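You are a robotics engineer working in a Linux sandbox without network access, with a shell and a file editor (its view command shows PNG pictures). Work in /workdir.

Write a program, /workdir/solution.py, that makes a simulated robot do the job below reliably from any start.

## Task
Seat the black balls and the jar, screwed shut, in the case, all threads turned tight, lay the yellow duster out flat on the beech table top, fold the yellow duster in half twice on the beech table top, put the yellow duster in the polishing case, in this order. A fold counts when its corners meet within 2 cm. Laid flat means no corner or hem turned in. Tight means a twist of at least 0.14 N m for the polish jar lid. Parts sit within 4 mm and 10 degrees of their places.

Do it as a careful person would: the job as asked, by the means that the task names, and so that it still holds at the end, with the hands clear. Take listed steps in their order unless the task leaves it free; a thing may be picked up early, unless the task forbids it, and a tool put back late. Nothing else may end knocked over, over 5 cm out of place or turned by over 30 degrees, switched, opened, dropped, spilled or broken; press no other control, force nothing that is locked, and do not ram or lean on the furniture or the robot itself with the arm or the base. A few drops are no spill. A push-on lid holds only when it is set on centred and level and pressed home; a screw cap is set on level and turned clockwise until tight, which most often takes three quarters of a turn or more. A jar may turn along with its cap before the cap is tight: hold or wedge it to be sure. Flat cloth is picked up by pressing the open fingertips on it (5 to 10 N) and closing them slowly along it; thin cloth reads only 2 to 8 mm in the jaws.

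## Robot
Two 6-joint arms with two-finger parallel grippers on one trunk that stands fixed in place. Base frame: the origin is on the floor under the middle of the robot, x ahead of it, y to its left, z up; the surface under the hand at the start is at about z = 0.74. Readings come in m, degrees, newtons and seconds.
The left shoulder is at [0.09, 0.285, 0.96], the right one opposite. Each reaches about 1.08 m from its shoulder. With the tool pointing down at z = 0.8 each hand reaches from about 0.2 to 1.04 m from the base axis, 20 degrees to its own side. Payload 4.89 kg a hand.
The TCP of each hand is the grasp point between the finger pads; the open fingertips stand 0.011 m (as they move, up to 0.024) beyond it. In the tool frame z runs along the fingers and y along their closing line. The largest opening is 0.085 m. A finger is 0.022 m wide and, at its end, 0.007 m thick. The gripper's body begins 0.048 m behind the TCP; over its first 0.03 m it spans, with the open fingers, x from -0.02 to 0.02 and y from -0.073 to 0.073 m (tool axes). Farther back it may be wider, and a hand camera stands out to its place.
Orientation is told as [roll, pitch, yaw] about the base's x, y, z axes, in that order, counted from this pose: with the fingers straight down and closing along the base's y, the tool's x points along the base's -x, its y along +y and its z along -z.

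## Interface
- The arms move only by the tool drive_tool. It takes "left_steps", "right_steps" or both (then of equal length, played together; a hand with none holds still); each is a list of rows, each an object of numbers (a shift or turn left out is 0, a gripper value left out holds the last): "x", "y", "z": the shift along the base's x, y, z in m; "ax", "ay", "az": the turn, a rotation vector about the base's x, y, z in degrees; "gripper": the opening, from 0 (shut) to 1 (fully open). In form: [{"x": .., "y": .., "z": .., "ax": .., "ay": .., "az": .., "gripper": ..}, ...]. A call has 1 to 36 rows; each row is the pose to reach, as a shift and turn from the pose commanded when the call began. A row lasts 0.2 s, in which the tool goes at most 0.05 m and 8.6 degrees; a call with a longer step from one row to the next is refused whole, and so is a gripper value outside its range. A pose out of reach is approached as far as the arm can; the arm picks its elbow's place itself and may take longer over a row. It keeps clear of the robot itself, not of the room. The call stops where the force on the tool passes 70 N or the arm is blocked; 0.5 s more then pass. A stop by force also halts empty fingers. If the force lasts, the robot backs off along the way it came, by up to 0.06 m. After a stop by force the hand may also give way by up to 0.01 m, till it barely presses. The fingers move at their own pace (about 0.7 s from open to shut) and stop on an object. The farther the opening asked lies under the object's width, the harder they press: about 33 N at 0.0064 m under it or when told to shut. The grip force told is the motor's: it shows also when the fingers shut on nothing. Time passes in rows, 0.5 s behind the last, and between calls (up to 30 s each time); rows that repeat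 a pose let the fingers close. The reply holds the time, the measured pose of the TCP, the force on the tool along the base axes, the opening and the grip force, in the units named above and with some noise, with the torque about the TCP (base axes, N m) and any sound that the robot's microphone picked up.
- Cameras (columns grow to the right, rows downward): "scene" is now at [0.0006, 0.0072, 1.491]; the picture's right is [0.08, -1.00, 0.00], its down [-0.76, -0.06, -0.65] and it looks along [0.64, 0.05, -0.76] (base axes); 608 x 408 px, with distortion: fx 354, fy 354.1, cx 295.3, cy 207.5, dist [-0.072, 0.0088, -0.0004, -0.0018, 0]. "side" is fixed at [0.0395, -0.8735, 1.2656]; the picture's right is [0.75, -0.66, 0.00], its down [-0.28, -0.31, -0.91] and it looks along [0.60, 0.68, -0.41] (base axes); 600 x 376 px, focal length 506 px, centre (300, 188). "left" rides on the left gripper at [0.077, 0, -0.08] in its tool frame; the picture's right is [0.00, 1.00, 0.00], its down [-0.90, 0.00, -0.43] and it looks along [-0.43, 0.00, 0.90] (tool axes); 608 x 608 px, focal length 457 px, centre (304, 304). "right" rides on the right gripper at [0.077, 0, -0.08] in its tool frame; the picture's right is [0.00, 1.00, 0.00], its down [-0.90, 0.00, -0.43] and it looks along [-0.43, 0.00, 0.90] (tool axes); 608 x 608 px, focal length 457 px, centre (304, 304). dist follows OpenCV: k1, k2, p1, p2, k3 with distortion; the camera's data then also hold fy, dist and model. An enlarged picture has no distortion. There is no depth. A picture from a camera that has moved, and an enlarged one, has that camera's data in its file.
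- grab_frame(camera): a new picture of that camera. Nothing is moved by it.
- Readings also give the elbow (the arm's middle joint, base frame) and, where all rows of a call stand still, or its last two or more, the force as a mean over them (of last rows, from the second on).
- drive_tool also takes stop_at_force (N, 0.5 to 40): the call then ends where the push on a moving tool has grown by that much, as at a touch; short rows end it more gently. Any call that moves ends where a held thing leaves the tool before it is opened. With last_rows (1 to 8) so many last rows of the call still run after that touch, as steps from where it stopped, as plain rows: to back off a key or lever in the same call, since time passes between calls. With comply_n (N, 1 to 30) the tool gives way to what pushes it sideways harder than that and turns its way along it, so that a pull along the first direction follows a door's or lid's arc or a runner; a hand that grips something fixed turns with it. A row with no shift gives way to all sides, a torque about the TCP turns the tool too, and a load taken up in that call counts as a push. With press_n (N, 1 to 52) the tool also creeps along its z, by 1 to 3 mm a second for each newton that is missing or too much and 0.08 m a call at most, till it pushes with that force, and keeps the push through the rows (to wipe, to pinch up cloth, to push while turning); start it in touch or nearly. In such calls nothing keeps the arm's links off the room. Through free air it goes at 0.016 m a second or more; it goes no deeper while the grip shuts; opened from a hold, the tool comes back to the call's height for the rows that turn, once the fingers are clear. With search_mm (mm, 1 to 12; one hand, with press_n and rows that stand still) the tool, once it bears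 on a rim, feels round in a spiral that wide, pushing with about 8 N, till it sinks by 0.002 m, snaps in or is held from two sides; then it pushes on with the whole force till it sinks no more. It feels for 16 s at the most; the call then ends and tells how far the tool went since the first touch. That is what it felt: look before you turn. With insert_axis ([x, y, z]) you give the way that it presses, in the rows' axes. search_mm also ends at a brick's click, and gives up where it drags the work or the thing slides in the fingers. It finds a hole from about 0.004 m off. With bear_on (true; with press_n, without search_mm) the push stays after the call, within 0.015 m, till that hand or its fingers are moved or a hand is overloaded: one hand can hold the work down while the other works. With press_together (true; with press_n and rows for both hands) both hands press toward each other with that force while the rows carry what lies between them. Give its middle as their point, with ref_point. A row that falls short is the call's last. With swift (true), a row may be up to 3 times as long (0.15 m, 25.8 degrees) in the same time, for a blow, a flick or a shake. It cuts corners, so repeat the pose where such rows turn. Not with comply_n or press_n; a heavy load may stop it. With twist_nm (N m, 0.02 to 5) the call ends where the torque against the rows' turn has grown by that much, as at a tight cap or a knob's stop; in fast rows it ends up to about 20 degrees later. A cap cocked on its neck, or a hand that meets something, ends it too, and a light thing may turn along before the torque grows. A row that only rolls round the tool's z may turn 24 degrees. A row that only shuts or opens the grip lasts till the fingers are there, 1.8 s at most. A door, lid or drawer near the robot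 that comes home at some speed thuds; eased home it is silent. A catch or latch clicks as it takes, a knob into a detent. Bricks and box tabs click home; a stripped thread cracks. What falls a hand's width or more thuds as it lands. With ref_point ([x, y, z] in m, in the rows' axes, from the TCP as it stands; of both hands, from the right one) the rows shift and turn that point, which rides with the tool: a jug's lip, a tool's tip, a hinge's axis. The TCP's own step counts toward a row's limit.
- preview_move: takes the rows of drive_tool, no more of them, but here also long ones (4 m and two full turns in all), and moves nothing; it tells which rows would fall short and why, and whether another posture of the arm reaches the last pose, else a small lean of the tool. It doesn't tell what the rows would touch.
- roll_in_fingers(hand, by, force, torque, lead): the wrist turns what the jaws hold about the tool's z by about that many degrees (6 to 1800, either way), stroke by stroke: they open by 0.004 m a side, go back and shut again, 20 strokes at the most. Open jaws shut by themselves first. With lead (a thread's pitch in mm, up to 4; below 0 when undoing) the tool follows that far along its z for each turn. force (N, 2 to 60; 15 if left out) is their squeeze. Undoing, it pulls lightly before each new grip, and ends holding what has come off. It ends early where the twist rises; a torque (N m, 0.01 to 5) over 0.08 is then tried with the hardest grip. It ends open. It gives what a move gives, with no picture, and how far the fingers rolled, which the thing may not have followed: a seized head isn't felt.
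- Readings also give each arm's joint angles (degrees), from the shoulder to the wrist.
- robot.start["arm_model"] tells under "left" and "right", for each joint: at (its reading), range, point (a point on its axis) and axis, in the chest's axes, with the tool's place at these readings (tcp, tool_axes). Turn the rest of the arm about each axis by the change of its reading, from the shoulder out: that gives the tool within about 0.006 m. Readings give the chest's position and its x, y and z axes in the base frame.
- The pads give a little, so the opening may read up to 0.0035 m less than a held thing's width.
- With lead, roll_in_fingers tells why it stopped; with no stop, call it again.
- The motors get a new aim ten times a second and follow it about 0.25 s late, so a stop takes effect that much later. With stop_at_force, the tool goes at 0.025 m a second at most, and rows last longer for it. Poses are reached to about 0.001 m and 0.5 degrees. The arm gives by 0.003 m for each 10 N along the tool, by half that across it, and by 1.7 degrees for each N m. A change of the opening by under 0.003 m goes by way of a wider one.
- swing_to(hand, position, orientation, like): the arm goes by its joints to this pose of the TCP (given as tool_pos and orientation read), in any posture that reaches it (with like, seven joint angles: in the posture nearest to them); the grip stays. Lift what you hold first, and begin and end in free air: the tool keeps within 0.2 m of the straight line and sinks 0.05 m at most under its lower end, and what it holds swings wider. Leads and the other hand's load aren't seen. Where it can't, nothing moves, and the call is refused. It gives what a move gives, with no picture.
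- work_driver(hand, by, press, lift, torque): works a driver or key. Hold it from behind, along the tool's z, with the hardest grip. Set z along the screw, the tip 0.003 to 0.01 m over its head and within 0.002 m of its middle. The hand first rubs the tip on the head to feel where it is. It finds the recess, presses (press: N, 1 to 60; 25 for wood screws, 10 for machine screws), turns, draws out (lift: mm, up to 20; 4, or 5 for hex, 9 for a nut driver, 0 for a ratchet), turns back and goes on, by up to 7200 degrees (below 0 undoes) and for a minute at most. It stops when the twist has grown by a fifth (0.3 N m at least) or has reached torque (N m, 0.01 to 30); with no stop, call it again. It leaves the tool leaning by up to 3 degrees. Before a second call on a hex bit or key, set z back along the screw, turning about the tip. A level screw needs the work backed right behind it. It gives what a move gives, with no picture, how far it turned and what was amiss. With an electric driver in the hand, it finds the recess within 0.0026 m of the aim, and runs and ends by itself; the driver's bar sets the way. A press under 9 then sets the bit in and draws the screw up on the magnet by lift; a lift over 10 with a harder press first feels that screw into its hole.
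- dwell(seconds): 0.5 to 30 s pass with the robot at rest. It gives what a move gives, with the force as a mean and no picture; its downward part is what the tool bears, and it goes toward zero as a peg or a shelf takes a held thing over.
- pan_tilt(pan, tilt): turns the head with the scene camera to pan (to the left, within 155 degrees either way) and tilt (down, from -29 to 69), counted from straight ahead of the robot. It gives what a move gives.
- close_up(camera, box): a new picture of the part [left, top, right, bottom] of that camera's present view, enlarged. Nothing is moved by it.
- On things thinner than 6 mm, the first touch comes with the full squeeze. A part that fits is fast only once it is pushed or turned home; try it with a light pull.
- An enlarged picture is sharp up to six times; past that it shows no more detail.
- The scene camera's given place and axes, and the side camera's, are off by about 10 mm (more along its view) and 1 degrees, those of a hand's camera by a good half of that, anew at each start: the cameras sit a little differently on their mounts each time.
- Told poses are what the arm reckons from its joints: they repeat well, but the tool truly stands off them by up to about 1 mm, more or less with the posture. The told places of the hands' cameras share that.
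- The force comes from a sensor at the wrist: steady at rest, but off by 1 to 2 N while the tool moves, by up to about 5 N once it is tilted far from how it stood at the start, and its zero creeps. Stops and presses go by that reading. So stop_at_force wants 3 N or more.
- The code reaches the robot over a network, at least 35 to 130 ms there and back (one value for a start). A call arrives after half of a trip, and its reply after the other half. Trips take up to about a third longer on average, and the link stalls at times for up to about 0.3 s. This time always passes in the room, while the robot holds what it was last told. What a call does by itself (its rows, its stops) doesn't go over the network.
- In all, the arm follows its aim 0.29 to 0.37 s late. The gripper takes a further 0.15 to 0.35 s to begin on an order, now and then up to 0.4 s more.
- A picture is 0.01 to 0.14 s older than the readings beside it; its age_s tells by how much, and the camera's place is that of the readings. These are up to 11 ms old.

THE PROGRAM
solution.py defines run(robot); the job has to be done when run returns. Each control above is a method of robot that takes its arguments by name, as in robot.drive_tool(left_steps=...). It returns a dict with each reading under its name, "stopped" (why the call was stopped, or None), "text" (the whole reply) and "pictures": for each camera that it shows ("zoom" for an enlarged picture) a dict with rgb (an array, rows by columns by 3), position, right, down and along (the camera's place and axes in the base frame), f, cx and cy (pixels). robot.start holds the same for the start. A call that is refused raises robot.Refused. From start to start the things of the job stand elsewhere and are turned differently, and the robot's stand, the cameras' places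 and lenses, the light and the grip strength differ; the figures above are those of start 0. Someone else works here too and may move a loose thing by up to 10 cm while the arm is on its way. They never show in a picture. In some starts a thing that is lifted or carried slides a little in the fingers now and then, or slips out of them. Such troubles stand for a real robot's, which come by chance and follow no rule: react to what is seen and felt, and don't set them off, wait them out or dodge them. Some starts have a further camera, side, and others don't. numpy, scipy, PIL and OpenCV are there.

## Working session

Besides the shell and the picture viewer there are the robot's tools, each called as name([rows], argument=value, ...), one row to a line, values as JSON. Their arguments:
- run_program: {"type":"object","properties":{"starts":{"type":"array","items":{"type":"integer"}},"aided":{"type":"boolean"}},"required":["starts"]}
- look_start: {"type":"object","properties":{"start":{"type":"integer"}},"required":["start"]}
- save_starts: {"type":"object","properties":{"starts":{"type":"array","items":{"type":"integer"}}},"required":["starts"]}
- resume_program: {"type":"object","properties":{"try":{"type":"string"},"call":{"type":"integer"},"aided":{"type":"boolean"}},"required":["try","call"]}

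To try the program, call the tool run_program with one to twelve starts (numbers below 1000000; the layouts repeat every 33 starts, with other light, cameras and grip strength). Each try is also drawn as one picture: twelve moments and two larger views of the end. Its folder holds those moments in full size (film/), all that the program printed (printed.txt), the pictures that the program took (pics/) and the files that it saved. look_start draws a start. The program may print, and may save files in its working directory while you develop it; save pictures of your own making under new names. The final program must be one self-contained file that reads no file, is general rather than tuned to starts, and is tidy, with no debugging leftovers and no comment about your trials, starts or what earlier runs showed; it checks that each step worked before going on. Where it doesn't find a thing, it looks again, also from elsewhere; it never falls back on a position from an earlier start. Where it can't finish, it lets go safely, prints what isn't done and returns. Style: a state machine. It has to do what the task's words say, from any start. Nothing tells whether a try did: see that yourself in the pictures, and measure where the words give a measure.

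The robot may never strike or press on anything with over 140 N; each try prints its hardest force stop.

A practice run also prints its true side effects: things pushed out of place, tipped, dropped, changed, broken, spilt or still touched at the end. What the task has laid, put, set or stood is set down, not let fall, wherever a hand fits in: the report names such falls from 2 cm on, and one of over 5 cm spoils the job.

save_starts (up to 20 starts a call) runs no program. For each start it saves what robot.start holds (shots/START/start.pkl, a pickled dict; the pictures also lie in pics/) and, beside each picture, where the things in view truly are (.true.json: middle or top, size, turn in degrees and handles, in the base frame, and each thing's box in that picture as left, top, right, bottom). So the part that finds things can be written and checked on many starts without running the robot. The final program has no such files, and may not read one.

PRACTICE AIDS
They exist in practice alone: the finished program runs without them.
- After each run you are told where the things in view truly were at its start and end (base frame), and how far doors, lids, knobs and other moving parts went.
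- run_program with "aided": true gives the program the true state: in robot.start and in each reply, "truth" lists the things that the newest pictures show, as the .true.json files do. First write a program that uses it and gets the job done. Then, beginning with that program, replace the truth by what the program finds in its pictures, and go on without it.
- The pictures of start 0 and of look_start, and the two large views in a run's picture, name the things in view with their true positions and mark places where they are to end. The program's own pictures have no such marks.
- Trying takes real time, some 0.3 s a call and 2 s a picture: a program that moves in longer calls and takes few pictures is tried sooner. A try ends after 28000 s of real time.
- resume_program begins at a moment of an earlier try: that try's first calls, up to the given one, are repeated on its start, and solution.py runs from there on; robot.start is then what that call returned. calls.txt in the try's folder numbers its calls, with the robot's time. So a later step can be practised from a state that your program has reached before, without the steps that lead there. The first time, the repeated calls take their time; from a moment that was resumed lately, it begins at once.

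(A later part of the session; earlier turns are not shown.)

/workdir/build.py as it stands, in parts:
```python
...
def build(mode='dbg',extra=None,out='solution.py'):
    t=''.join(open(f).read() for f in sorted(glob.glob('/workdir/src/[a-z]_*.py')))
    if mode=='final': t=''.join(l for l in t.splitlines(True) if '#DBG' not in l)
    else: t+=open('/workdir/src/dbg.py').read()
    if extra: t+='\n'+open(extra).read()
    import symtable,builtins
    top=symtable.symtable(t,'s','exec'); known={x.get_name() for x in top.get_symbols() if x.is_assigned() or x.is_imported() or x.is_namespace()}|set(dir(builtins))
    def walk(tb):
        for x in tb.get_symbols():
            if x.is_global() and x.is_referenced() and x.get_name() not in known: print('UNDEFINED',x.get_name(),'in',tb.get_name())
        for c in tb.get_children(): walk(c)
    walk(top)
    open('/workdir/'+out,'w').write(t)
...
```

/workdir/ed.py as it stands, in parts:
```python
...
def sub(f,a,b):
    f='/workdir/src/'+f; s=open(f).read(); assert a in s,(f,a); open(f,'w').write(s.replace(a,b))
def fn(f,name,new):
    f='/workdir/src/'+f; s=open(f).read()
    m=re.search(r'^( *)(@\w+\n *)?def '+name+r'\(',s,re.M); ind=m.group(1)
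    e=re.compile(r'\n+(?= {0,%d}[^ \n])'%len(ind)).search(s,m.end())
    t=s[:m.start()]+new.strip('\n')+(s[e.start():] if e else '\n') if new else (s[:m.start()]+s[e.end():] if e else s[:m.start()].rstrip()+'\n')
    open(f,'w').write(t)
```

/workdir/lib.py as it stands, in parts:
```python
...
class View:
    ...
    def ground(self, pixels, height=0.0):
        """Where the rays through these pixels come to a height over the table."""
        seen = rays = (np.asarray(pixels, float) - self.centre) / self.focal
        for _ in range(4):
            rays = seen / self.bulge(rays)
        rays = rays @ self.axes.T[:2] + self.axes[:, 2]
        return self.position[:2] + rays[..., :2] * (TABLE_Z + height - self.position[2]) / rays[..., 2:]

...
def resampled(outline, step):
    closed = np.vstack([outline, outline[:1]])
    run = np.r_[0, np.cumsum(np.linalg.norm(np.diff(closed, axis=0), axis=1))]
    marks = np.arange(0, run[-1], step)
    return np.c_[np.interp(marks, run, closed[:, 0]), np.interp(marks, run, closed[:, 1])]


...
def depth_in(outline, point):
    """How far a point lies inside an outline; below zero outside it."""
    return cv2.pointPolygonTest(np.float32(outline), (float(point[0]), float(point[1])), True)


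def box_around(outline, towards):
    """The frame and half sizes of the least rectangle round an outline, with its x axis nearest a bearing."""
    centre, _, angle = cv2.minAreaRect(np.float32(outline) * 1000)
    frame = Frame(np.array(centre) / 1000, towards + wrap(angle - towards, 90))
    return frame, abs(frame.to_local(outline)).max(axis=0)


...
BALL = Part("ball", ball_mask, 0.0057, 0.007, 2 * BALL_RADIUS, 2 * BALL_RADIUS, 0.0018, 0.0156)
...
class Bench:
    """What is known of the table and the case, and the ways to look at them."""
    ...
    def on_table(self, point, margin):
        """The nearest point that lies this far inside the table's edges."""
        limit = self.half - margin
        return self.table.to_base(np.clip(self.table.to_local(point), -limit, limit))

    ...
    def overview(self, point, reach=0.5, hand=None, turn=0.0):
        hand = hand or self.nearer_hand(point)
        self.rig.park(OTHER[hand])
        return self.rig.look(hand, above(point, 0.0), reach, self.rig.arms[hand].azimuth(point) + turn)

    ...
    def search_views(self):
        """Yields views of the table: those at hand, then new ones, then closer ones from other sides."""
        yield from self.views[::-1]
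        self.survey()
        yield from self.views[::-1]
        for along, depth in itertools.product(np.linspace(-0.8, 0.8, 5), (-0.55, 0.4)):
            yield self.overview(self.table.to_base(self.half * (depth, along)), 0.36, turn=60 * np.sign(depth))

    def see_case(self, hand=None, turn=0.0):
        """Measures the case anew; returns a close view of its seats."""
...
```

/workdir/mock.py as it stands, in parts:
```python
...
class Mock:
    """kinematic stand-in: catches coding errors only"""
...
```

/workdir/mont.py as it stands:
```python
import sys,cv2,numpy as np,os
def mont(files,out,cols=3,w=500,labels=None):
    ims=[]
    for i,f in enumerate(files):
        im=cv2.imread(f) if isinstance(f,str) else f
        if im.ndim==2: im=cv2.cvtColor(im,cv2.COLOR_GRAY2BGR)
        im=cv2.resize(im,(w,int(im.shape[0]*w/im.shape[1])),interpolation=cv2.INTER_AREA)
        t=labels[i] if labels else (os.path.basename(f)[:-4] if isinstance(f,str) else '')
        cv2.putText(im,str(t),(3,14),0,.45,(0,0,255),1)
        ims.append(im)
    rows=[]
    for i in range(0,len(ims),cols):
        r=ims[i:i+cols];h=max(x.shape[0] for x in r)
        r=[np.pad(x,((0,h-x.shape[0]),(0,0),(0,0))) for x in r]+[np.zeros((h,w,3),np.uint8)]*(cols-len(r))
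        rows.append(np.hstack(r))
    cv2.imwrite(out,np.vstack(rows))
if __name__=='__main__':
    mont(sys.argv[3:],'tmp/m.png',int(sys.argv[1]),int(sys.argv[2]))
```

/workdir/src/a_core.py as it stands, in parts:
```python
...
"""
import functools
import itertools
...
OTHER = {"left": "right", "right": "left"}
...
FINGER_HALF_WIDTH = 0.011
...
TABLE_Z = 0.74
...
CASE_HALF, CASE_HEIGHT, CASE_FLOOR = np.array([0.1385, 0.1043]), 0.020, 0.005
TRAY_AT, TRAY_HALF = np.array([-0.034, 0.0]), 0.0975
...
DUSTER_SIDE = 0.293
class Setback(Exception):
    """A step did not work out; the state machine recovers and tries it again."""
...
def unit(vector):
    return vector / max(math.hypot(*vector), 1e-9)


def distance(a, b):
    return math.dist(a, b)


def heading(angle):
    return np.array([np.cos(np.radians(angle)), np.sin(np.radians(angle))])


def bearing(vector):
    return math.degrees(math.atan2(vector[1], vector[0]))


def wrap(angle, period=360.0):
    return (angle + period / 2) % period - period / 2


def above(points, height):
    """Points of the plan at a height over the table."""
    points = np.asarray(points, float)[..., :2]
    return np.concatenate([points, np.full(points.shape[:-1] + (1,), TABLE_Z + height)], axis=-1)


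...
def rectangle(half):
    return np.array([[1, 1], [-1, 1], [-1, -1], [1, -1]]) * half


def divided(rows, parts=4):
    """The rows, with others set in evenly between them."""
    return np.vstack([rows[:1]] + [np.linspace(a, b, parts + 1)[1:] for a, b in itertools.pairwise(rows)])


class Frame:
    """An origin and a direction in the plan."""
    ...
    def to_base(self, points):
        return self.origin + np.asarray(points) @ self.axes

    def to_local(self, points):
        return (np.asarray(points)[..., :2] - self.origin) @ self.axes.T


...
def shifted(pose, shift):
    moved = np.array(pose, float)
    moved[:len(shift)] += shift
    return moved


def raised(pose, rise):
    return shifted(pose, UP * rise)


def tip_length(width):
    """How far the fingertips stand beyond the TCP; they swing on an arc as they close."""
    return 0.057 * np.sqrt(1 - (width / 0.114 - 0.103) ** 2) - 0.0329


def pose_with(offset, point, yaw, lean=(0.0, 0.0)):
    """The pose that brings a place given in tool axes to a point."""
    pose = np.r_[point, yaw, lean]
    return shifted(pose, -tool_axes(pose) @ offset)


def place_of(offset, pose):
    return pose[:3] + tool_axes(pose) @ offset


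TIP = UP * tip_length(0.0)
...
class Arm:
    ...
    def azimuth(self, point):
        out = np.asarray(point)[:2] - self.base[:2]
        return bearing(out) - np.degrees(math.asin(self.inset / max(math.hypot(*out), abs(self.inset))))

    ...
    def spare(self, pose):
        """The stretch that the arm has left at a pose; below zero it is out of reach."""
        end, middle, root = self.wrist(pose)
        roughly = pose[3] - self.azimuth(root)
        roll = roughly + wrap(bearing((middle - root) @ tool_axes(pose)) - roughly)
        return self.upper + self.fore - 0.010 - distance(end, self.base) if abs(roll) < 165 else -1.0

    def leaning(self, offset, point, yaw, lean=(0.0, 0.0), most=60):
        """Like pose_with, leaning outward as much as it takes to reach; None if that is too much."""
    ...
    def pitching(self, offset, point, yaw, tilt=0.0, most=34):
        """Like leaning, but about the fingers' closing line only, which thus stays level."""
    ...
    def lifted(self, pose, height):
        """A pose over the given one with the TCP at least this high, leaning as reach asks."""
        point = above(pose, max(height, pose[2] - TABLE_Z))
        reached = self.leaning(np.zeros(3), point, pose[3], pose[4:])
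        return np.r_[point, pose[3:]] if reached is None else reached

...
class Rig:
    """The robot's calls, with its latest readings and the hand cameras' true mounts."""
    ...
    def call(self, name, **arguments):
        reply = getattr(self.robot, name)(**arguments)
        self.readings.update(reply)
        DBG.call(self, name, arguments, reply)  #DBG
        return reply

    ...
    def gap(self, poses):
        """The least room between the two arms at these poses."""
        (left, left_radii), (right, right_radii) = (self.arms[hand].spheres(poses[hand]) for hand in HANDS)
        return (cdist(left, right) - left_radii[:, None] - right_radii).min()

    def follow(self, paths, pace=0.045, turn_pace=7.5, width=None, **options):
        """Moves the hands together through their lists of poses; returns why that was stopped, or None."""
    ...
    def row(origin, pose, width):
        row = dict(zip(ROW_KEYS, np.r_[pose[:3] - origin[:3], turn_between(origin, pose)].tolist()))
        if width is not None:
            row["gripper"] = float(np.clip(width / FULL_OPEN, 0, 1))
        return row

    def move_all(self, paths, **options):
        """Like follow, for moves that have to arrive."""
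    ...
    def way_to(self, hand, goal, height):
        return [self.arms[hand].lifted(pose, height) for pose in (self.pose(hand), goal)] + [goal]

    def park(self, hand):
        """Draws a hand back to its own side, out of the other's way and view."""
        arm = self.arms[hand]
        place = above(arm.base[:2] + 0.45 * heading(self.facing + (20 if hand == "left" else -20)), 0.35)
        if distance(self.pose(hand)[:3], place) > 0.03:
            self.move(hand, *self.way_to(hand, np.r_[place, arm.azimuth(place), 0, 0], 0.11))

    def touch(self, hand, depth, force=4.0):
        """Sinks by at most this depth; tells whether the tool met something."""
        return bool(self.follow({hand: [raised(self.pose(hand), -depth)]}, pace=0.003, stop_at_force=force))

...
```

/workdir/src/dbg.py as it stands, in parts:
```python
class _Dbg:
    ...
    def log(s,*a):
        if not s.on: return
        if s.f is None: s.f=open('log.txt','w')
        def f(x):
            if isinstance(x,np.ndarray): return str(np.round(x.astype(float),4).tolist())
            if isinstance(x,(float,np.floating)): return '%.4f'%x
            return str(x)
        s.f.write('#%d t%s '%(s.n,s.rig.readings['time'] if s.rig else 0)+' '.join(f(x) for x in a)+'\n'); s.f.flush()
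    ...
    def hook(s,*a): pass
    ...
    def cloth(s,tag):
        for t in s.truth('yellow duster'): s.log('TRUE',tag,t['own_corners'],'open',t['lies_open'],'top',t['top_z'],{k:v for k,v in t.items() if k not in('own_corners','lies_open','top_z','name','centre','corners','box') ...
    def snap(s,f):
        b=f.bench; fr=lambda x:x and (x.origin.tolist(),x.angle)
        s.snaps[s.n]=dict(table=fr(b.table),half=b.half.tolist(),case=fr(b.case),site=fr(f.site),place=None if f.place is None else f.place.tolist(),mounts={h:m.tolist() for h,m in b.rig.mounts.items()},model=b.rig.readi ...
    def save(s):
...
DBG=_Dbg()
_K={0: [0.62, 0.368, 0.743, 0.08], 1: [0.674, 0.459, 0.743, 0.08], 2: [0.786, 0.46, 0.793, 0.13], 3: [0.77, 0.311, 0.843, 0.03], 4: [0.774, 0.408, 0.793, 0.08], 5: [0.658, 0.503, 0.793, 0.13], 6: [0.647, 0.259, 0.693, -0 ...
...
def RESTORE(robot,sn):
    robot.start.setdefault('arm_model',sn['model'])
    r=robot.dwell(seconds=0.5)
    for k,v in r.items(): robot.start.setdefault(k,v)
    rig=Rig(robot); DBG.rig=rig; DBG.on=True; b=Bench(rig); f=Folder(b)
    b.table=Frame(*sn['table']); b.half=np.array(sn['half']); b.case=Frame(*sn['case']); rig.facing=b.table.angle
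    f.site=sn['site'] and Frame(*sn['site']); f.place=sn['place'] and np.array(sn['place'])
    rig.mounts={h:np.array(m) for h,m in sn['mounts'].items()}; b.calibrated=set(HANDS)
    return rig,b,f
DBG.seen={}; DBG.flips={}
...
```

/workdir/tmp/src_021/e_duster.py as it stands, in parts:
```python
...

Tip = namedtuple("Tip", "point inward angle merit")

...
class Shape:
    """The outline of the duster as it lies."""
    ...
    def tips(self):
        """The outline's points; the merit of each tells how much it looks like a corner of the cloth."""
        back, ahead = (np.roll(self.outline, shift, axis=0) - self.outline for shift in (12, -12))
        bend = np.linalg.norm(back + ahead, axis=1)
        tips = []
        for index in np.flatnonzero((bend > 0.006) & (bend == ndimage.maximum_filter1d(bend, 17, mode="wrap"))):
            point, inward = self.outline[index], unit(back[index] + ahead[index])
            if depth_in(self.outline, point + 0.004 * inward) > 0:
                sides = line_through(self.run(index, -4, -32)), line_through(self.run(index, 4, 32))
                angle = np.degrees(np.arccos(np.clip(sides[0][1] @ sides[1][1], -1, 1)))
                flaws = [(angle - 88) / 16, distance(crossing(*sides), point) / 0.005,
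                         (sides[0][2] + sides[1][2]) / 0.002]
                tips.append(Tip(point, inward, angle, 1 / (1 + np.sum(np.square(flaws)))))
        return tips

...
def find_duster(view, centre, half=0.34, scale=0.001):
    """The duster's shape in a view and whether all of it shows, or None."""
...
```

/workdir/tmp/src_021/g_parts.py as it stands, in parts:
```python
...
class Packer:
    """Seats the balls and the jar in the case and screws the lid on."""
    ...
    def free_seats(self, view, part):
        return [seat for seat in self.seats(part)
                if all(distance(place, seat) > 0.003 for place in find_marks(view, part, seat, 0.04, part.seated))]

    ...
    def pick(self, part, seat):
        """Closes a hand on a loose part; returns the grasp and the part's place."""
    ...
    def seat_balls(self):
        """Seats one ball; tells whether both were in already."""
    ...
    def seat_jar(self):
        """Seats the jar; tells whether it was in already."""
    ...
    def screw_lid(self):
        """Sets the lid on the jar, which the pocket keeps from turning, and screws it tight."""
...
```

View /workdir/tmp/m.png

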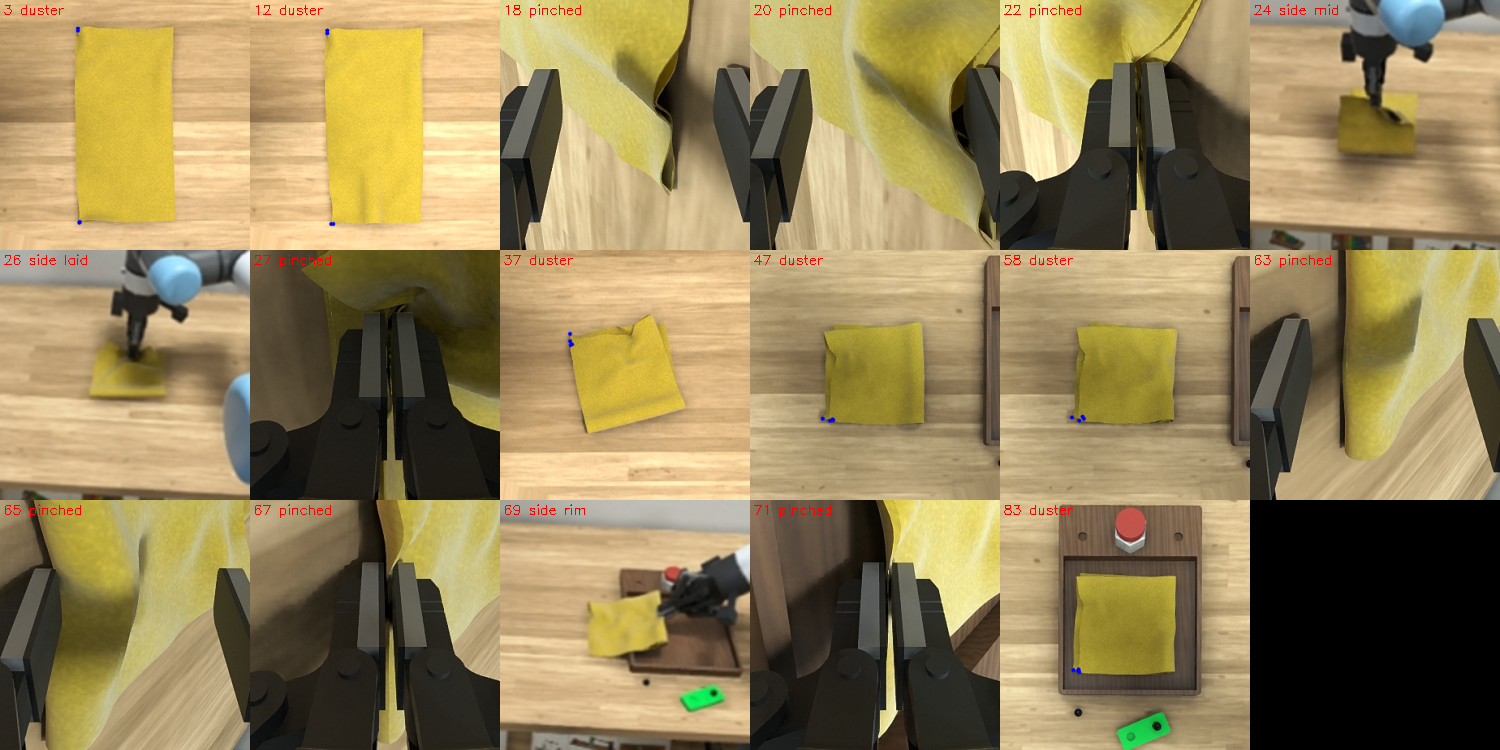

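```bash
cd /workdir && mkdir -p old && cp -r src old/src_022 && rm src/h_fold.py && cat > src/h_fingers.py <<'E'


# ---------------------------------------------------------------- handling cloth

# A hold sets the open fingers astride a point and closes them along a bearing, while the hand drifts that way.
# It then takes the point through its stops: rows of x, y, height over the table, turn, and lean in x and y.
Hold = namedtuple("Hold", "point closing drift stops")
Move = namedtuple("Move", "cost routes")
PINCH_FORCE, STROKE_FORCE = 6, 4
SCOOP_LEAN, SCOOP_WIDTH, SCOOP_DEPTH = 48, 0.05, 0.018
P = dict(depth=0.025, flip=0.013, tilt=35, arch2=0.04, arch3=0.03, end=-45, short=0.002)  #DBG


def stop(point, height, turn=0.0, lean=(0.0, 0.0)):
    return np.r_[point, height, turn, lean]


def cheapest(moves):
    return min(filter(None, moves), key=lambda move: move.cost, default=None)


def lower_tip(pose, width):
    """The outer edge, in tool axes, of the lower fingertip of a hand that leans along its closing line."""
    return np.array([0.0, -np.sign(heading(pose[3] + 90) @ pose[4:]) * (width / 2 + 0.007), tip_length(width)])


class Fingers:
    """Plans and makes the moves of one or both hands on cloth."""

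    def __init__(self, rig):
        self.rig = rig

    def postures(self, hand, hold, slack, tilts):
        """The poses in which a hand can begin a hold, each with its cost and the tilt that it keeps."""
        arm, postures = self.rig.arms[hand], []
        azimuths = [arm.azimuth(point) for point in (hold.point, hold.stops[-1])]
        for turn, side, tilt in itertools.product(range(-slack, slack + 1, 15), (90, -90), tilts):
            yaw = azimuths[0] + wrap(hold.closing + side + turn - azimuths[0])
            wound = max(abs(yaw - azimuths[0]), abs(yaw + hold.stops[-1][3] - azimuths[1]))
            pose = arm.pitching(TIP, above(hold.point, 0.0), yaw, tilt) if wound < 155 else None
            if pose is not None:
                postures.append((abs(turn) / 25 + np.linalg.norm(pose[4:]) / 20 + (wound / 140) ** 3, pose, tilt))
        return postures

    def route(self, hand, hold, first, tilt):
        """A hold's poses: open, closed, and through its stops; None if one is out of reach."""
        line = heading(first[3] + 90)
        drift = hold.drift * np.sign(line @ heading(hold.closing))
        poses = [first, shifted(first, drift * line)]
        for x, y, height, turn, *lean in divided(hold.stops):
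            yaw = first[3] + turn
            point = above((x, y) + drift * heading(yaw + 90), height)
            pose = self.rig.arms[hand].leaning(TIP, point, yaw, lean + tilt * heading(yaw), 76)
            if pose is None or np.linalg.norm(pose[4:]) > 50 + 60 * height:
                return None
            poses.append(pose)
        return [raised(pose, FINGER_HALF_WIDTH * np.sin(np.radians(np.linalg.norm(pose[4:])))) for pose in poses]

    def plan(self, holds, slack=0):
        """The cheapest move that gives one or two holds to the hands, or None."""
        tilts = (0,) if len(holds) == 1 else (0, 10, -10, 20, -20)
        postures = {(hand, index): self.postures(hand, hold, slack, tilts)
                    for hand in HANDS for index, hold in enumerate(holds)}

        @functools.cache
        def route(hand, index, choice):
            return self.route(hand, holds[index], *postures[hand, index][choice][1:])

        def best(hands):
            options = [[(posture[0], hand, index, choice) for choice, posture in enumerate(postures[hand, index])]
                       for index, hand in enumerate(hands)]
            for picks in sorted(itertools.product(*options), key=lambda picks: sum(pick[0] for pick in picks))[:250]:
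                routes = {pick[1]: route(*pick[1:]) for pick in picks}
                if all(routes.values()) and (len(holds) == 1 or all(
                        self.rig.gap(dict(zip(routes, poses))) > 0.02 for poses in zip(*routes.values()))):
                    leans = [distance(poses[-1][4:], hold.stops[-1][4:]) for poses, hold in zip(routes.values(), holds)]
                    return Move(sum(pick[0] for pick in picks) + sum(leans) / 30, routes)
            return None

        return cheapest(map(best, itertools.permutations(HANDS, len(holds))))

    def scoop_plan(self, edge, inward, stops):
        """A move that slides one finger under an edge and takes that through some stops, or None."""
        yaw = self.rig.facing + wrap(bearing(inward) + 90 - self.rig.facing, 180)
        tip = lower_tip(stop(edge, 0.0, yaw, inward), SCOOP_WIDTH)
        route = [pose_with(tip, above(edge + depth * inward, 0.0), yaw, SCOOP_LEAN * inward)
                 for depth in (-0.02, SCOOP_DEPTH)]
        route += [pose_with(TIP, above(row, row[2]), yaw + row[3], row[4:]) for row in divided(stops)]
        spares = {hand: min(arm.spare(raised(pose, 0.03)) for pose in route[::2]) for hand, arm in self.rig.arms.items()}
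        return cheapest(Move(-spare, {hand: route}) for hand, spare in spares.items() if spare > 0)

    def hover(self, poses, width, height=0.12):
        """Brings the hands over these poses."""
        rig = self.rig
        goals = {hand: rig.arms[hand].lifted(pose, height) for hand, pose in poses.items()}
        if len(goals) == 1:
            rig.park(OTHER[next(iter(goals))])
        elif any(rig.gap(dict(zip(HANDS, both))) < 0.015
                 for both in zip(*(np.linspace(rig.pose(hand), goals[hand], 12) for hand in HANDS))):
            for hand in HANDS:
                rig.park(hand)
        rig.move_all({hand: rig.way_to(hand, goal, height) for hand, goal in goals.items()}, width=width)

    def press(self, hands, force, depth=0.035):
        for hand in hands:
            self.rig.touch(hand, depth)
        self.rig.call("drive_tool", **{hand + "_steps": [{"z": 0.0}] * 5 for hand in hands}, press_n=force)

    def land(self, move, width, force, floor=0.0):
        """Presses the fingertips on the cloth where a move begins; it may lie this high over the table."""
        if move is None:
            raise Setback("the duster lies out of reach")
        poses = {hand: raised(route[0], floor) for hand, route in move.routes.items()}
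        self.hover(poses, width)
        self.rig.move_all({hand: [raised(pose, 0.04), raised(pose, 0.014)] for hand, pose in poses.items()}, pace=0.025)
        self.press(poses, force, floor + 0.035)

    def rub(self, shifts, widths, force):
        """Takes the pressed fingertips slowly from one opening to another while the hands shift."""
        shares, steps = np.r_[np.linspace(0, 1, 12), 1], {}
        for hand, shift in shifts.items():
            pose = self.rig.pose(hand)
            steps[hand + "_steps"] = [self.rig.row(pose, shifted(pose, late * shift), np.interp(share, (0, 1), widths))
                                      for late, share in itertools.pairwise(shares)]
        self.rig.call("drive_tool", **steps, press_n=force)

    def begin(self, move, widths, force, floor=0.0):
        self.land(move, widths[0], force, floor)
        self.rub({hand: route[1] - route[0] for hand, route in move.routes.items()}, widths, force)
        self.rig.follow({hand: [raised(self.rig.pose(hand), 0.007)] for hand in move.routes}, pace=0.002)

    def pinch(self, move, width, floor=0.0):
        self.begin(move, (width, 0.0), PINCH_FORCE, floor)
        self.check_hold(move.routes)

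    def check_hold(self, hands):
        DBG.widths(hands)  #DBG
        if min(map(self.rig.width, hands)) < 0.0007:
            raise Setback("the fingers have no hold of the duster")

    def arch(self, edge, inward, span):
        """Pushes an edge together until it bulges up between the fingers."""
        point = edge + 0.014 * inward
        move = self.plan([Hold(point, bearing(inward) + 90, 0.0, [stop(point, 0.02)])], slack=15)
        self.begin(move, (0.08, span), 3)
        self.withdraw(move.routes)

    def scoop(self, move):
        """Slides the lower finger along the table under an arched edge, and closes the upper one on it."""
        rig = self.rig
        (hand, route), = move.routes.items()
        self.hover({hand: route[0]}, SCOOP_WIDTH)
        rig.move(hand, raised(route[0], 0.04), raised(route[0], 0.012), pace=0.025)
        rig.touch(hand, 0.02)
        level = min(rig.pose(hand)[2] - route[0][2], 0.002) + 0.001
        rig.move(hand, raised(route[0], level), raised(route[1], level), pace=0.008)
        DBG.pic(hand, "pinched")  #DBG
        pose = rig.pose(hand)
        anchor = raised(place_of(lower_tip(pose, SCOOP_WIDTH), pose), 0.001)
        rows = [rig.row(pose, pose_with(lower_tip(pose, width), anchor, pose[3], pose[4:]), width)
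                for width in np.r_[np.linspace(SCOOP_WIDTH, 0, 8), 0, 0]]
        rig.call("drive_tool", **{hand + "_steps": rows})
        self.check_hold([hand])

    def carry(self, move, first=2, last=None, pace=0.025):
        self.rig.move_all({hand: route[first:last] for hand, route in move.routes.items()}, pace=pace)
        DBG.widths(move.routes)  #DBG

    def stretch(self, move, slack):
        """Draws the hands apart until the held hem is taut; returns the move, widened to match."""
        rig = self.rig
        poses = {hand: rig.pose(hand) for hand in HANDS}
        out = {hand: unit(place_of(TIP, poses[hand]) - place_of(TIP, poses[OTHER[hand]])) for hand in HANDS}
        taut = rig.follow({hand: [shifted(poses[hand], out[hand] * slack / 2)] for hand in HANDS},
                          pace=0.002, stop_at_force=3)
        gain = distance(rig.pose("left")[:3], poses["left"][:3]) - 0.004 * bool(taut)
        return move._replace(routes={hand: [shifted(pose, gain * out[hand]) for pose in route]
                                     for hand, route in move.routes.items()})

    def outward(self, hand, centre):
        """The way along the fingers' closing line that leads away from a point."""
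        pose = self.rig.pose(hand)
        line = heading(pose[3] + 90)
        return line * np.sign(line @ (place_of(TIP, pose)[:2] - centre))

    def withdraw(self, hands):
        rig = self.rig
        rig.follow({hand: [rig.arms[hand].lifted(rig.pose(hand), 0.1)] for hand in hands}, pace=0.02)

    def brush_off(self, hands, centre, length=0.045, rise=0.0):
        """Opens the fingers a little and draws them outward off the cloth, which lays the held part down."""
        rig = self.rig
        rig.follow({hand: [raised(rig.pose(hand), rise / 3)] * 3 for hand in hands}, width=0.016)
        ends = {hand: shifted(rig.pose(hand), np.r_[length * self.outward(hand, centre), rise]) for hand in hands}
        rig.follow({hand: [rig.arms[hand].lifted(end, 0)] for hand, end in ends.items()}, pace=0.01)
        self.withdraw(hands)

    def unpinch(self, hands, centre, width):
        """Presses the fingers down and opens them outward, which draws the pinched fold flat."""
        self.press(hands, STROKE_FORCE + 1)
        shifts = {hand: self.outward(hand, centre) * (width / 2 + 0.012) for hand in hands}
        self.rub(shifts, (0.004, width + 0.004), STROKE_FORCE + 1)
        self.withdraw(hands)
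E
cat > src/i_folder.py <<'E'


# ---------------------------------------------------------------- spreading, folding and stowing

PINCH_WIDTH = 0.036


class Folder:
    """Spreads, folds and stows the duster."""

    def __init__(self, bench):
        self.bench, self.rig, self.fingers = bench, bench.rig, Fingers(bench.rig)
        self.site = self.place = None
        self.folds = self.hangs = self.strokes = 0
        self.tried = []

    def choose_site(self):
        """The place and direction for spreading the duster that both hands reach best."""
        bench, half = self.bench, DUSTER_SIDE / 2
        case = bench.case.to_base(rectangle(CASE_HALF))
        choices = []
        for depth, along, turn in itertools.product(np.arange(0.19, 0.32, 0.02), np.arange(-0.5, 0.5, 0.02),
                                                    (0, 90, -90)):
            site = Frame(bench.table.to_base([depth - bench.half[0], along]), bench.table.angle + turn)
            apart = -depth_in(case, site.origin)
            if abs(along) < bench.half[1] - 0.23 and apart > half + (0.12 if turn else 0.06):
                reach = max(distance(corner, self.rig.arms[hand].base[:2]) for corner, hand
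                            in zip(site.to_base(rectangle(half)), ("left", "left", "right", "right")))
                room = min(apart, 0.27) + min(depth, 0.25)
                choices.append((max(reach, 0.88) - 0.3 * room + 0.01 * reach + abs(site.angle) / 1000, site))
        return min(choices, key=lambda choice: choice[0])[1]

    def see(self):
        """The duster's shape, from a view of all of it."""
        bench = self.bench
        self.site = self.site or self.choose_site()
        wide = (find_duster(view, view.ground(view.centre), 0.5, 0.002) for view in bench.search_views())
        known = [] if self.place is None else [self.place]
        for place in itertools.chain(known, (shape.centre for shape in wide if shape)):
            for _ in range(3):
                shape = find_duster(bench.overview(place), place)
                if shape is None or shape.whole and distance(shape.centre, place) < 0.08:
                    break
                place = shape.centre
            if shape:
                self.place = shape.centre
                DBG.cloth("seen"); DBG.pics[-1]["tag"] = "duster"; DBG.seen = DBG.pics[-1]; DBG.note(folds=self.folds, cover=shape.cover); DBG.snap(self)  #DBG
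                return shape
        raise Setback("the duster is not in sight")

    def draw_out(self, tip, floor=0.0):
        """Hangs the duster from one tip and trails it over the site, which bares its other corners."""
        table, middle = self.bench.table, self.site.origin
        way = table.axes[1] * np.sign(table.axes[1] @ (middle - self.bench.case.origin))
        stops = [stop(tip.point, 0.06), stop((tip.point + self.place) / 2, 0.25), stop(self.place, 0.40)]
        stops += [stop(middle + along * way, height) for along, height in (
            (-0.16, 0.44), (-0.16, 0.40), (0.20, 0.035), (0.25, 0.004))]
        move = self.fingers.plan([Hold(tip.point + 0.017 * tip.inward, bearing(tip.inward), 0.02, stops)], slack=75)
        if move:
            DBG.note(op="single", picks=[tip.point])  #DBG
            self.tried.append(tip.point)
            self.fingers.pinch(move, 0.04, floor)
            self.fingers.carry(move)
            self.place, self.tried, self.hangs, self.strokes = middle + 0.06 * way, [], 0, 0
            self.fingers.brush_off(move.routes, middle)
        return bool(move)

    def hang_plan(self, tips, sense, flips):
        """A move that lifts the duster by two tips and trails it onto the site, along or against its direction."""
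        site, (a, b) = self.site, tips
        body = heading(bearing(a.point - b.point) + 90)
        body *= np.sign(body @ (self.place - a.point))
        first, way, holds = Frame((a.point + b.point) / 2, bearing(body)), sense * site.axes[0], []
        swing = wrap(bearing(way if flips else -way) - first.angle)
        if abs(swing) > 120:
            return None
        trail = [(-0.2, 0.36), (-0.2, 0.29), (-0.14, 0.255), (0.07, 0.04)]
        trail += [(0.12, 0.008), (0.13, 0.004)] if flips else [(0.115, 0.018), (0.103, 0.004)]
        for tip in tips:
            side = np.sign(wrap(bearing(body) - bearing(first.origin - tip.point)))
            point = Frame(tip.point, bearing(tip.inward) + 45 * side).to_base([P["flip"] if flips else P["depth"], -side * 0.014])
            aside = heading(first.angle + swing + 90) * first.to_local(point)[1] * 0.995
            stops = [stop(point + 0.02 * body, 0.04), stop(point + (self.place - first.origin) / 2, 0.22)]
            stops += [stop(site.origin + aside + along * way, height, swing) for along, height in trail]
            holds.append(Hold(point, bearing(body), PINCH_WIDTH / 2, stops))
        move = self.fingers.plan(holds, slack=45)
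        return move and move._replace(cost=move.cost + 0.3 * sense)

    def lay_out(self, pairs, flip):
        """Hangs the duster by one of these pairs of tips and lays it down, turned over if asked and possible."""
        plans = [(self.hang_plan(tips, sense, flips), tips, flips)
                 for tips, sense, flips in itertools.product(pairs, (-1, 1), (False, True))]
        plans = [plan for plan in plans if plan[0]]
        if not plans:
            return False
        move, tips, flips = min(plans, key=lambda plan: plan[0].cost + 3 * (plan[2] != flip))
        DBG.note(op="flip" if flips else "pair", picks=[tip.point for tip in tips], cost=move.cost)  #DBG
        self.tried += [tip.point for tip in tips]
        self.hangs += 1
        self.fingers.pinch(move, PINCH_WIDTH)
        self.fingers.carry(move, last=11)
        slack = DUSTER_SIDE - 0.005 - distance(tips[0].point, tips[1].point)
        if slack > 0.01:
            move = self.fingers.stretch(move, slack)
        self.fingers.carry(move, first=11)
        self.place, self.tried, self.strokes = self.site.origin, [], 0
        if flips:
            self.fingers.brush_off(HANDS, self.place)
        else:
            self.fingers.unpinch(HANDS, self.place, PINCH_WIDTH)
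        return True

    def smooth(self, corner, inward, reach):
        """Pins the cloth with one finger this far inside a corner, and strokes it outward with the other."""
        pin, width = corner + reach * inward, min(reach + 0.01, 0.08)
        move = self.fingers.plan([Hold(pin, bearing(-inward), width / 2, [stop(pin, 0.02)])], slack=45)
        if move:
            self.fingers.begin(move, (0.003, width), STROKE_FORCE)
            self.fingers.withdraw(move.routes)

    def tidy(self, shape):
        """Works on a nearly flat duster: strokes its corners out, or turns it over to get at those tucked under."""
        corners = shape.corners()
        self.hangs = 0
        dented = [corner for corner in corners if depth_in(shape.outline, corner) < -0.007]
        if dented and not self.strokes:
            DBG.note(op="smooth", picks=dented)  #DBG
            self.strokes += 1
            for corner in dented:
                self.smooth(corner, unit(shape.centre - corner), max(0.06, 0.02 - 2 * depth_in(shape.outline, corner)))
            return True
        tips = [Tip(corner, unit(shape.centre - corner), 1.0) for corner in corners]
        tips = [self.retried(tip, max(0.0, -0.008 - depth_in(shape.outline, tip.point))) for tip in tips]
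        return self.lay_out(itertools.pairwise(tips + tips[:1]), flip=True)

    def retried(self, tip, deeper=0.0):
        """A tip, taken further in and valued less for each time that the fingers missed it."""
        misses = sum(distance(tip.point, point) < 0.03 for point in self.tried)
        return tip._replace(merit=tip.merit - 0.25 * misses, point=tip.point + (deeper + 0.008 * misses) * tip.inward)

    def spread(self, shape):
        """Opens the duster further, by two corners if two show, else by one tip."""
        case = self.bench.case.to_base(rectangle(CASE_HALF))
        if self.folds:
            self.folds, self.hangs = 0, 3
        if max(depth_in(case, point) for point in shape.outline[::10]) > -0.005:
            tips = [self.retried(tip, 0.03) for tip in shape.tips()]
            if any(self.draw_out(tip, CASE_HEIGHT) for tip in sorted(tips, key=lambda tip: -tip.merit)):
                return
        if shape.cover > 0.88 and self.tidy(shape):
            return
        tips, pairs = [self.retried(tip) for tip in shape.tips() if depth_in(case, tip.point) < -0.025], []
        for a, b in itertools.combinations(tips, 2) if shape.cover > 0.28 and self.hangs < 3 else ():
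            span = distance(a.point, b.point)
            across = Frame(a.point, bearing(b.point - a.point)).to_local(shape.outline)[:, 1]
            if 0.15 < span < 0.315:
                pairs.append((a.merit + b.merit + 3 * min(span, 0.28) - 12 * min(across.max(), -across.min()), a, b))
        for merit, *pair in sorted(pairs, key=lambda pair: -pair[0])[:4]:
            if merit > 0.7 and self.lay_out([pair], flip=self.hangs == 2):
                return
        for tip in sorted(tips, key=lambda tip: -tip.merit - 6 * distance(tip.point, shape.centre)):
            if self.draw_out(tip):
                return
        raise Setback("no tip of the duster is in reach")

    def away(self):
        """The way from the case toward the site, square to the case's side."""
        case = self.bench.case
        return max((sign * axis for axis in case.axes for sign in (1, -1)),
                   key=lambda way: way @ (self.site.origin - case.origin))

    def turn_over_plan(self, edge, goal):
        """A move that scoops an edge up and lays it over onto the opposite one."""
        way = unit(goal - edge)
        start = edge + (SCOOP_DEPTH + 0.005) * way
        run = goal - (SCOOP_DEPTH + P["short"]) * way - start
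        arc = ((0, 0, 1), (0.04, 0.12, 0.85), (0.2, 0.28, 0.5), (0.5, 0.38, 0), (0.8, 0.28, -0.5), (0.98, 0.11, P["end"] / 52), (1, 0, P["end"] / 48))
        stops = [stop(start + along * run, 0.009 + rise * np.linalg.norm(run), lean=SCOOP_LEAN * tilt * way)
                 for along, rise, tilt in arc]
        return self.fingers.scoop_plan(edge, way, stops)

    def strip_places(self):
        """Places for the halved duster, lengthwise away from the case; those with the most reach to spare first."""
        bench, away, choices = self.bench, self.away(), []
        for along, aside in itertools.product(np.arange(0.37, 0.62, 0.04), np.arange(-0.16, 0.05, 0.04)):
            place = bench.on_table(Frame(bench.case.origin, bearing(away)).to_base([along, 0]), 0.2)
            place = bench.on_table(place + aside * bench.table.axes[0], 0.12)
            move = self.turn_over_plan(place - 0.17 * away, place + 0.19 * away)
            choices.append((0.2 * distance(place, self.site.origin) + max(move.cost if move else 1, -0.03), place))
        return [place for _, place in sorted(choices, key=lambda choice: choice[0])]

    def halving_plan(self, ends, goal, way):
        """A move that lifts the duster by the ends of a midline and trails it down double along a way."""
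        line = unit(ends[1] - ends[0])
        swing, holds = wrap(bearing(way) + 90 - bearing(line), 180), []
        for point in (ends[0] + 0.017 * line, ends[1] - 0.017 * line):
            end = goal + 0.055 * way + heading(bearing(line) + swing) * (line @ (point - ends.mean(axis=0)))
            stops = [stop(point, 0.06), stop(point, 0.165)] + [
                stop(end - back * way, height, swing, -tilt * P["tilt"] * way) for back, height, tilt in (
                    (0.165, 0.165, 0), (0.165, 0.135, 0), (0.075, 0.088, 0.7), (0.025, 0.024, 1), (0, 0.004, 1))]
            holds.append(Hold(point, bearing(line) + 90, 0.0, stops))
        return self.fingers.plan(holds)

    def fold_once(self, shape):
        """Lifts the duster along its midline, so that it hangs double, and lays it down."""
        way = heading(bearing(self.away()) + 90)
        way *= -np.sign(way @ shape.centre)
        middles = shape.middles()
        for goal in self.strip_places()[::4]:
            move = cheapest(self.halving_plan(ends, goal, way) for ends in (middles[::2], middles[1::2]))
            if move:
                DBG.note(op="fold1", picks=[place_of(TIP, r[0])[:2] for r in move.routes.values()], cost=move.cost)  #DBG
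                self.fingers.pinch(move, 0.05)
                self.fingers.carry(move)
                self.place, self.folds = goal, 1
                self.fingers.brush_off(HANDS, goal, 0.035, 0.009)
                return
        self.slide(box_around(shape.outline, self.site.angle)[0], self.site)

    def fold_twice(self, shape):
        """Scoops up the end of the halved duster that is nearer the case and lays it on the other."""
        away, middles = self.away(), shape.middles()
        edge, goal = sorted(max(middles[::2], middles[1::2], key=lambda ends: distance(*ends)), key=away.dot)
        way, move = unit(goal - edge), self.turn_over_plan(edge, goal)
        if move is None or way @ away < 0.85 or self.room_by_case(edge) < 0.085:
            self.slide(Frame(shape.centre, bearing(way)), Frame(self.strip_places()[0], bearing(away)))
            return
        DBG.note(op="fold2", picks=[edge, goal])  #DBG
        self.fingers.arch(edge, way, P["arch2"])
        self.fingers.scoop(move)
        self.fingers.carry(move, pace=0.02)
        self.place, self.folds = (shape.centre + goal) / 2, 2
        DBG.pic(next(iter(move.routes)), "laid")  #DBG
        self.fingers.brush_off(move.routes, self.place, 0.022, 0.015)

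    def room_by_case(self, point):
        return -depth_in(self.bench.case.to_base(rectangle(CASE_HALF)), point)

    def slide(self, box, goal):
        """Slides the duster from one frame to another under the pressed, open fingertips."""
        stops = [stop(box.origin, 0), stop(goal.origin, 0, wrap(goal.angle - box.angle))]
        move = self.fingers.plan([Hold(box.origin, box.angle, 0.0, stops)], slack=90)
        DBG.note(op="slide")  #DBG
        self.fingers.land(move, 0.08, STROKE_FORCE + 1)
        (hand, route), = move.routes.items()
        self.rig.follow({hand: [shifted(self.rig.pose(hand), route[-1] - route[0])]}, pace=0.01, turn_pace=5,
                        press_n=STROKE_FORCE + 1)
        self.place = goal.origin
        self.fingers.withdraw([hand])

    def is_stowed(self, shape):
        return (abs(self.bench.case.to_local(shape.outline) - TRAY_AT) < TRAY_HALF + 0.002).all()

    def stow(self, shape):
        """Slides the folded duster up to the case, scoops its spine up and draws it low over the rim into the tray."""
        tray, away = self.bench.case.to_base(TRAY_AT), self.away()
        box, half = box_around(shape.outline, bearing(away))
        edge, inward = min(shape.middles(), key=away.dot), box.axes[0]
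        turn, end = wrap(bearing(away) - box.angle), tray - (half[0] - 0.015) * away
        stops = [stop(edge + 0.02 * inward, 0.009, 0, SCOOP_LEAN * inward), stop(edge, 0.055, 0, SCOOP_LEAN * inward)]
        stops += [stop(point, height, turn, SCOOP_LEAN * away) for point, height in (
            (tray + 0.12 * away, 0.055), (tray + 0.05 * away, 0.055), (end + 0.02 * away, 0.03), (end, 0.015))]
        move, ready = self.fingers.scoop_plan(edge, inward, stops), Frame(tray + 0.275 * away, bearing(away))
        if move is None or abs(turn) > 8 or distance(box.origin, ready.origin) > 0.015:
            self.slide(box, ready)
            return
        DBG.note(op="stow", picks=[edge])  #DBG
        self.fingers.arch(edge, inward, P["arch3"])
        self.fingers.scoop(move)
        self.fingers.carry(move, pace=0.015)
        self.place = tray
        self.fingers.brush_off(move.routes, tray, 0.022, 0.015)
E
python3 - <<'E'
from ed import *
sub('e_duster.py','"point inward angle merit"','"point inward merit"')
sub('e_duster.py','Tip(point, inward, angle, 1','Tip(point, inward, 1')
fn('e_duster.py','is_flat','''
    def middles(self):
        corners = self.corners()
        return (corners + np.roll(corners, 1, axis=0)) / 2

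    def is_folded(self, folds):
        """Whether this is the outline of the duster laid flat and then neatly halved so many times."""
        if not 0.85 < self.cover * 2 ** folds < 1.25:
            return False
        corners = self.corners()
        sides = np.sort(np.linalg.norm(corners - np.roll(corners, 1, axis=0), axis=1))
        excess = sides - DUSTER_SIDE / np.array(((1, 1, 1, 1), (2, 2, 1, 1), (2, 2, 2, 2))[folds])
        dent = max(-depth_in(self.outline, corner) for corner in corners)
        DBG.note(excess=excess, dent=dent)  #DBG
        return dent < (0.009, 0.014, 0.02)[folds] and abs(excess).max() < (0.010, 0.016, 0.018)[folds]
''')
s=open('src/dbg.py').read()
s+='''def _widths(hands): DBG.seen.setdefault('widths',[]).append([DBG.rig.width(h) for h in hands])
def _pic(hand,tag): DBG.rig.view(hand); DBG.pics[-1]['tag']=tag; DBG.cloth(tag)
DBG.widths=_widths; DBG.pic=_pic
'''
s=s.replace("s.snaps[s.n]=dict(","s.snaps[s.n]=dict(folds=f.folds,").replace("    return rig,b,f","    f.folds=sn.get('folds',0)\n    return rig,b,f")
open('src/dbg.py','w').write(s)
E
cat > src/j_job.py <<'E'


# ---------------------------------------------------------------- the state machine

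class State(enum.Enum):
    """The states, each with what it sees to and how often it may be entered."""
    FIND_TABLE = ("finding the table", 4)
    CALIBRATE = ("measuring the hand cameras", 5)
    SURVEY = ("finding the case", 5)
    BALLS = ("seating the balls", 16)
    JAR = ("seating the jar", 14)
    LID = ("screwing the jar shut", 10)
    INSPECT = ("looking at the duster", 90)
    SPREAD = ("laying the duster flat", 55)
    FOLD_ONCE = ("the first fold", 10)
    FOLD_TWICE = ("the second fold", 12)
    STOW = ("putting the duster in the case", 16)
    CHECK = ("the last check", 5)
    DONE = ("nothing", 1)


class Job:
    """Runs the states; each has a method of its name that makes one attempt and returns the next state."""

    def __init__(self, robot):
        self.rig = Rig(robot)
        self.bench = Bench(self.rig)
        self.packer, self.folder = Packer(self.bench), Folder(self.bench)
        self.shape = None

    def find_table(self, attempt):
        self.bench.find_table(attempt)
        return State.CALIBRATE

    def calibrate(self, attempt):
        self.bench.calibrate(attempt)
        return State.SURVEY

    def survey(self, attempt):
        self.bench.survey(attempt)
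        return State.BALLS

    def balls(self, _):
        return State.JAR if self.packer.seat_balls() else State.BALLS

    def jar(self, _):
        return State.LID if self.packer.seat_jar() else State.JAR

    def lid(self, _):
        return State.INSPECT if self.packer.screw_lid() else State.LID

    def inspect(self, _):
        folder = self.folder
        self.shape = folder.see()
        if not self.shape.is_folded(folder.folds):
            return State.SPREAD
        if folder.folds == 2 and folder.is_stowed(self.shape):
            return State.CHECK
        if min(map(folder.room_by_case, self.shape.outline[::10])) < 0.005:
            return State.SPREAD
        return (State.FOLD_ONCE, State.FOLD_TWICE, State.STOW)[folder.folds]

    def spread(self, _):
        self.folder.spread(self.shape)
        return State.INSPECT

    def fold_once(self, _):
        self.folder.fold_once(self.shape)
        return State.INSPECT

    def fold_twice(self, _):
        self.folder.fold_twice(self.shape)
        return State.INSPECT

    def stow(self, _):
        self.bench.see_case()
        self.folder.stow(self.shape)
        return State.INSPECT

    def check(self, _):
        view = self.bench.see_case()
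        if self.packer.free_seats(view, BALL):
            return State.BALLS
        return State.JAR if self.packer.free_seats(view, LID) else State.DONE

    def let_go(self):
        """Sets down whatever the hands still hold, opens them and lifts them clear."""
        rig = self.rig
        for hand in HANDS:
            with contextlib.suppress(rig.robot.Refused):
                if rig.width(hand) > 0.0007 and rig.readings[hand + "_grip_force"] > 5:
                    rig.touch(hand, rig.pose(hand)[2] - TABLE_Z)
                if rig.pose(hand)[2] < TABLE_Z + 0.1:
                    rig.follow({hand: [raised(rig.pose(hand), 0.002)] * 3}, width=rig.width(hand) + 0.016)
                    self.folder.fingers.withdraw([hand])

    def run(self):
        state, visits = State.FIND_TABLE, Counter()
        state = getattr(self, "first", state)  #DBG
        while state is not State.DONE and visits[state] < state.value[1]:
            visits[state] += 1
            DBG.log("STATE", state.name); DBG.hook(self, state)  #DBG
            try:
                state = getattr(self, state.name.lower())(visits[state] - 1)
            except (Setback, self.rig.robot.Refused) as trouble:
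                print(f"Setback in {state.value[0]}: {trouble}")
                DBG.note(setback=str(trouble))  #DBG
                self.let_go()
        for hand in HANDS:
            with contextlib.suppress(Setback, self.rig.robot.Refused):
                self.rig.park(hand)
        print("The job is done." if state is State.DONE else f"Not done: {state.value[0]} and what follows it.")


def run(robot):
    Job(robot).run()
E
sed -i 's/^import functools/import contextlib\nimport enum\nimport functools/' src/a_core.py
sed -i '/DBG.hook(self, grasp, seat)/d' src/g_parts.py
python3 build.py dbg
cat > tmp/d.py <<'E'
from an import *
from mock import Mock
import time,lib
for s in (0,31,10,17,23,13,20):
    k=lib._K[s]; ang=-45*(s==10); tb=Frame(k[2:],ang); cs=tb.to_base([-.03,-.315])
    rig=Rig(Mock(s));b=Bench(rig);f=Folder(b);b.table=tb;b.half=np.array([.287,.595]);b.case=Frame(cs,ang);rig.facing=ang
    f.site=f.choose_site();f.place=f.site.origin;C=f.site.to_base(rectangle(.146));o=[s,tb.to_local(f.site.origin).round(2),f.site.angle]
    t=time.time()
    def do(g,C):
        DBG.seen={}; f.place=C.mean(0)
        try: g(Shape(resampled(C,.001)))
        except Setback as e: o.append(str(e))
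        o.append((DBG.seen.get('op'),round(float(DBG.seen.get('cost',0)),1)))
    do(f.spread,C); do(f.spread,f.site.to_base(rectangle(.06))); do(f.fold_once,C); o.append(tb.to_local(f.place).round(2))
    do(f.fold_twice,Frame(f.place,ang).to_base(rectangle(np.array([.073,.146]))))
    for i in range(2): do(f.stow,Frame(f.place,ang).to_base(rectangle(.073)))
    print(*o,round(time.time()-t,1))
E
python3 - < tmp/d.py
```

```text
0 [-0.06  0.06] 0.0 ('flip', 0.1) ('single', 0.0) ('fold1', 0.4) [-0.07  0.09] ('fold2', 0.0) ('slide', 0.0) ('stow', 0.0) 15.5
31 [-0.1  0. ] 0.0 ('flip', 1.9) ('single', 0.0) ('fold1', 0.4) [-0.15  0.17] ('fold2', 0.0) ('slide', 0.0) ('stow', 0.0) 13.8
10 [-0.1   0.14] 45.0 ('flip', -0.3) ('single', 0.0) ('fold1', 1.0) [-0.17  0.05] ('fold2', 0.0) ('slide', 0.0) ('stow', 0.0) 6.0
17 [-0.04  0.06] 0.0 ('flip', 0.1) ('single', 0.0) ('fold1', 0.3) [-0.03  0.09] ('fold2', 0.0) ('slide', 0.0) ('stow', 0.0) 12.7
23 [-0.1   0.04] 0.0 ('flip', 0.0) ('single', 0.0) ('fold1', 0.3) [-0.11  0.05] ('fold2', 0.0) ('slide', 0.0) ('stow', 0.0) 10.8
13 [-0.1   0.12] 0.0 ('flip', 0.5) ('single', 0.0) ('fold1', 0.3) [-0.11  0.13] ('slide', 0.0) ('slide', 0.0) ('stow', 0.0) 16.1
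20 [-0.1  0. ] 0.0 ('flip', 1.2) ('single', 0.0) ('fold1', 0.4) [-0.17  0.09] ('fold2', 0.0) ('slide', 0.0) ('stow', 0.0) 11.1
```

```bash
cd /workdir && python3 - <<'E'
from an import *
from mock import Mock
import lib
for s in (13,31):
    k=lib._K[s]; tb=Frame(k[2:],0); cs=tb.to_base([-.03,-.315])
    rig=Rig(Mock(s));b=Bench(rig);f=Folder(b);b.table=tb;b.half=np.array([.287,.595]);b.case=Frame(cs,0)
    a=np.array([0,1.])
    for x in (-.167,-.12):
      print(s,[(round(y,2).item(),m and (list(m.routes)[0][0],round(m.cost,3).item())) for y in np.arange(.055,.45,.04) for p in [tb.to_base([x,y])] for m in [f.turn_over_plan(p-.17*a,p+.19*a)]])
E
```

```text
13 [(0.06, None), (0.1, None), (0.14, None), (0.18, None), (0.22, None), (0.26, None), (0.3, None), (0.34, ('l', -0.026)), (0.38, ('l', -0.053)), (0.42, ('l', -0.079))]
13 [(0.06, None), (0.1, None), (0.14, None), (0.18, None), (0.22, None), (0.26, None), (0.3, None), (0.34, None), (0.38, ('l', -0.016)), (0.42, ('l', -0.041))]
31 [(0.06, None), (0.1, None), (0.14, ('l', -0.02)), (0.18, ('l', -0.045)), (0.22, ('l', -0.068)), (0.26, ('l', -0.091)), (0.3, ('l', -0.099)), (0.34, ('l', -0.079)), (0.38, ('l', -0.057)), (0.42, ('l', -0.034))]
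31 [(0.06, None), (0.1, None), (0.14, None), (0.18, ('l', -0.006)), (0.22, ('l', -0.028)), (0.26, ('l', -0.049)), (0.3, ('l', -0.058)), (0.34, ('l', -0.038)), (0.38, ('l', -0.017)), (0.42, None)]
```

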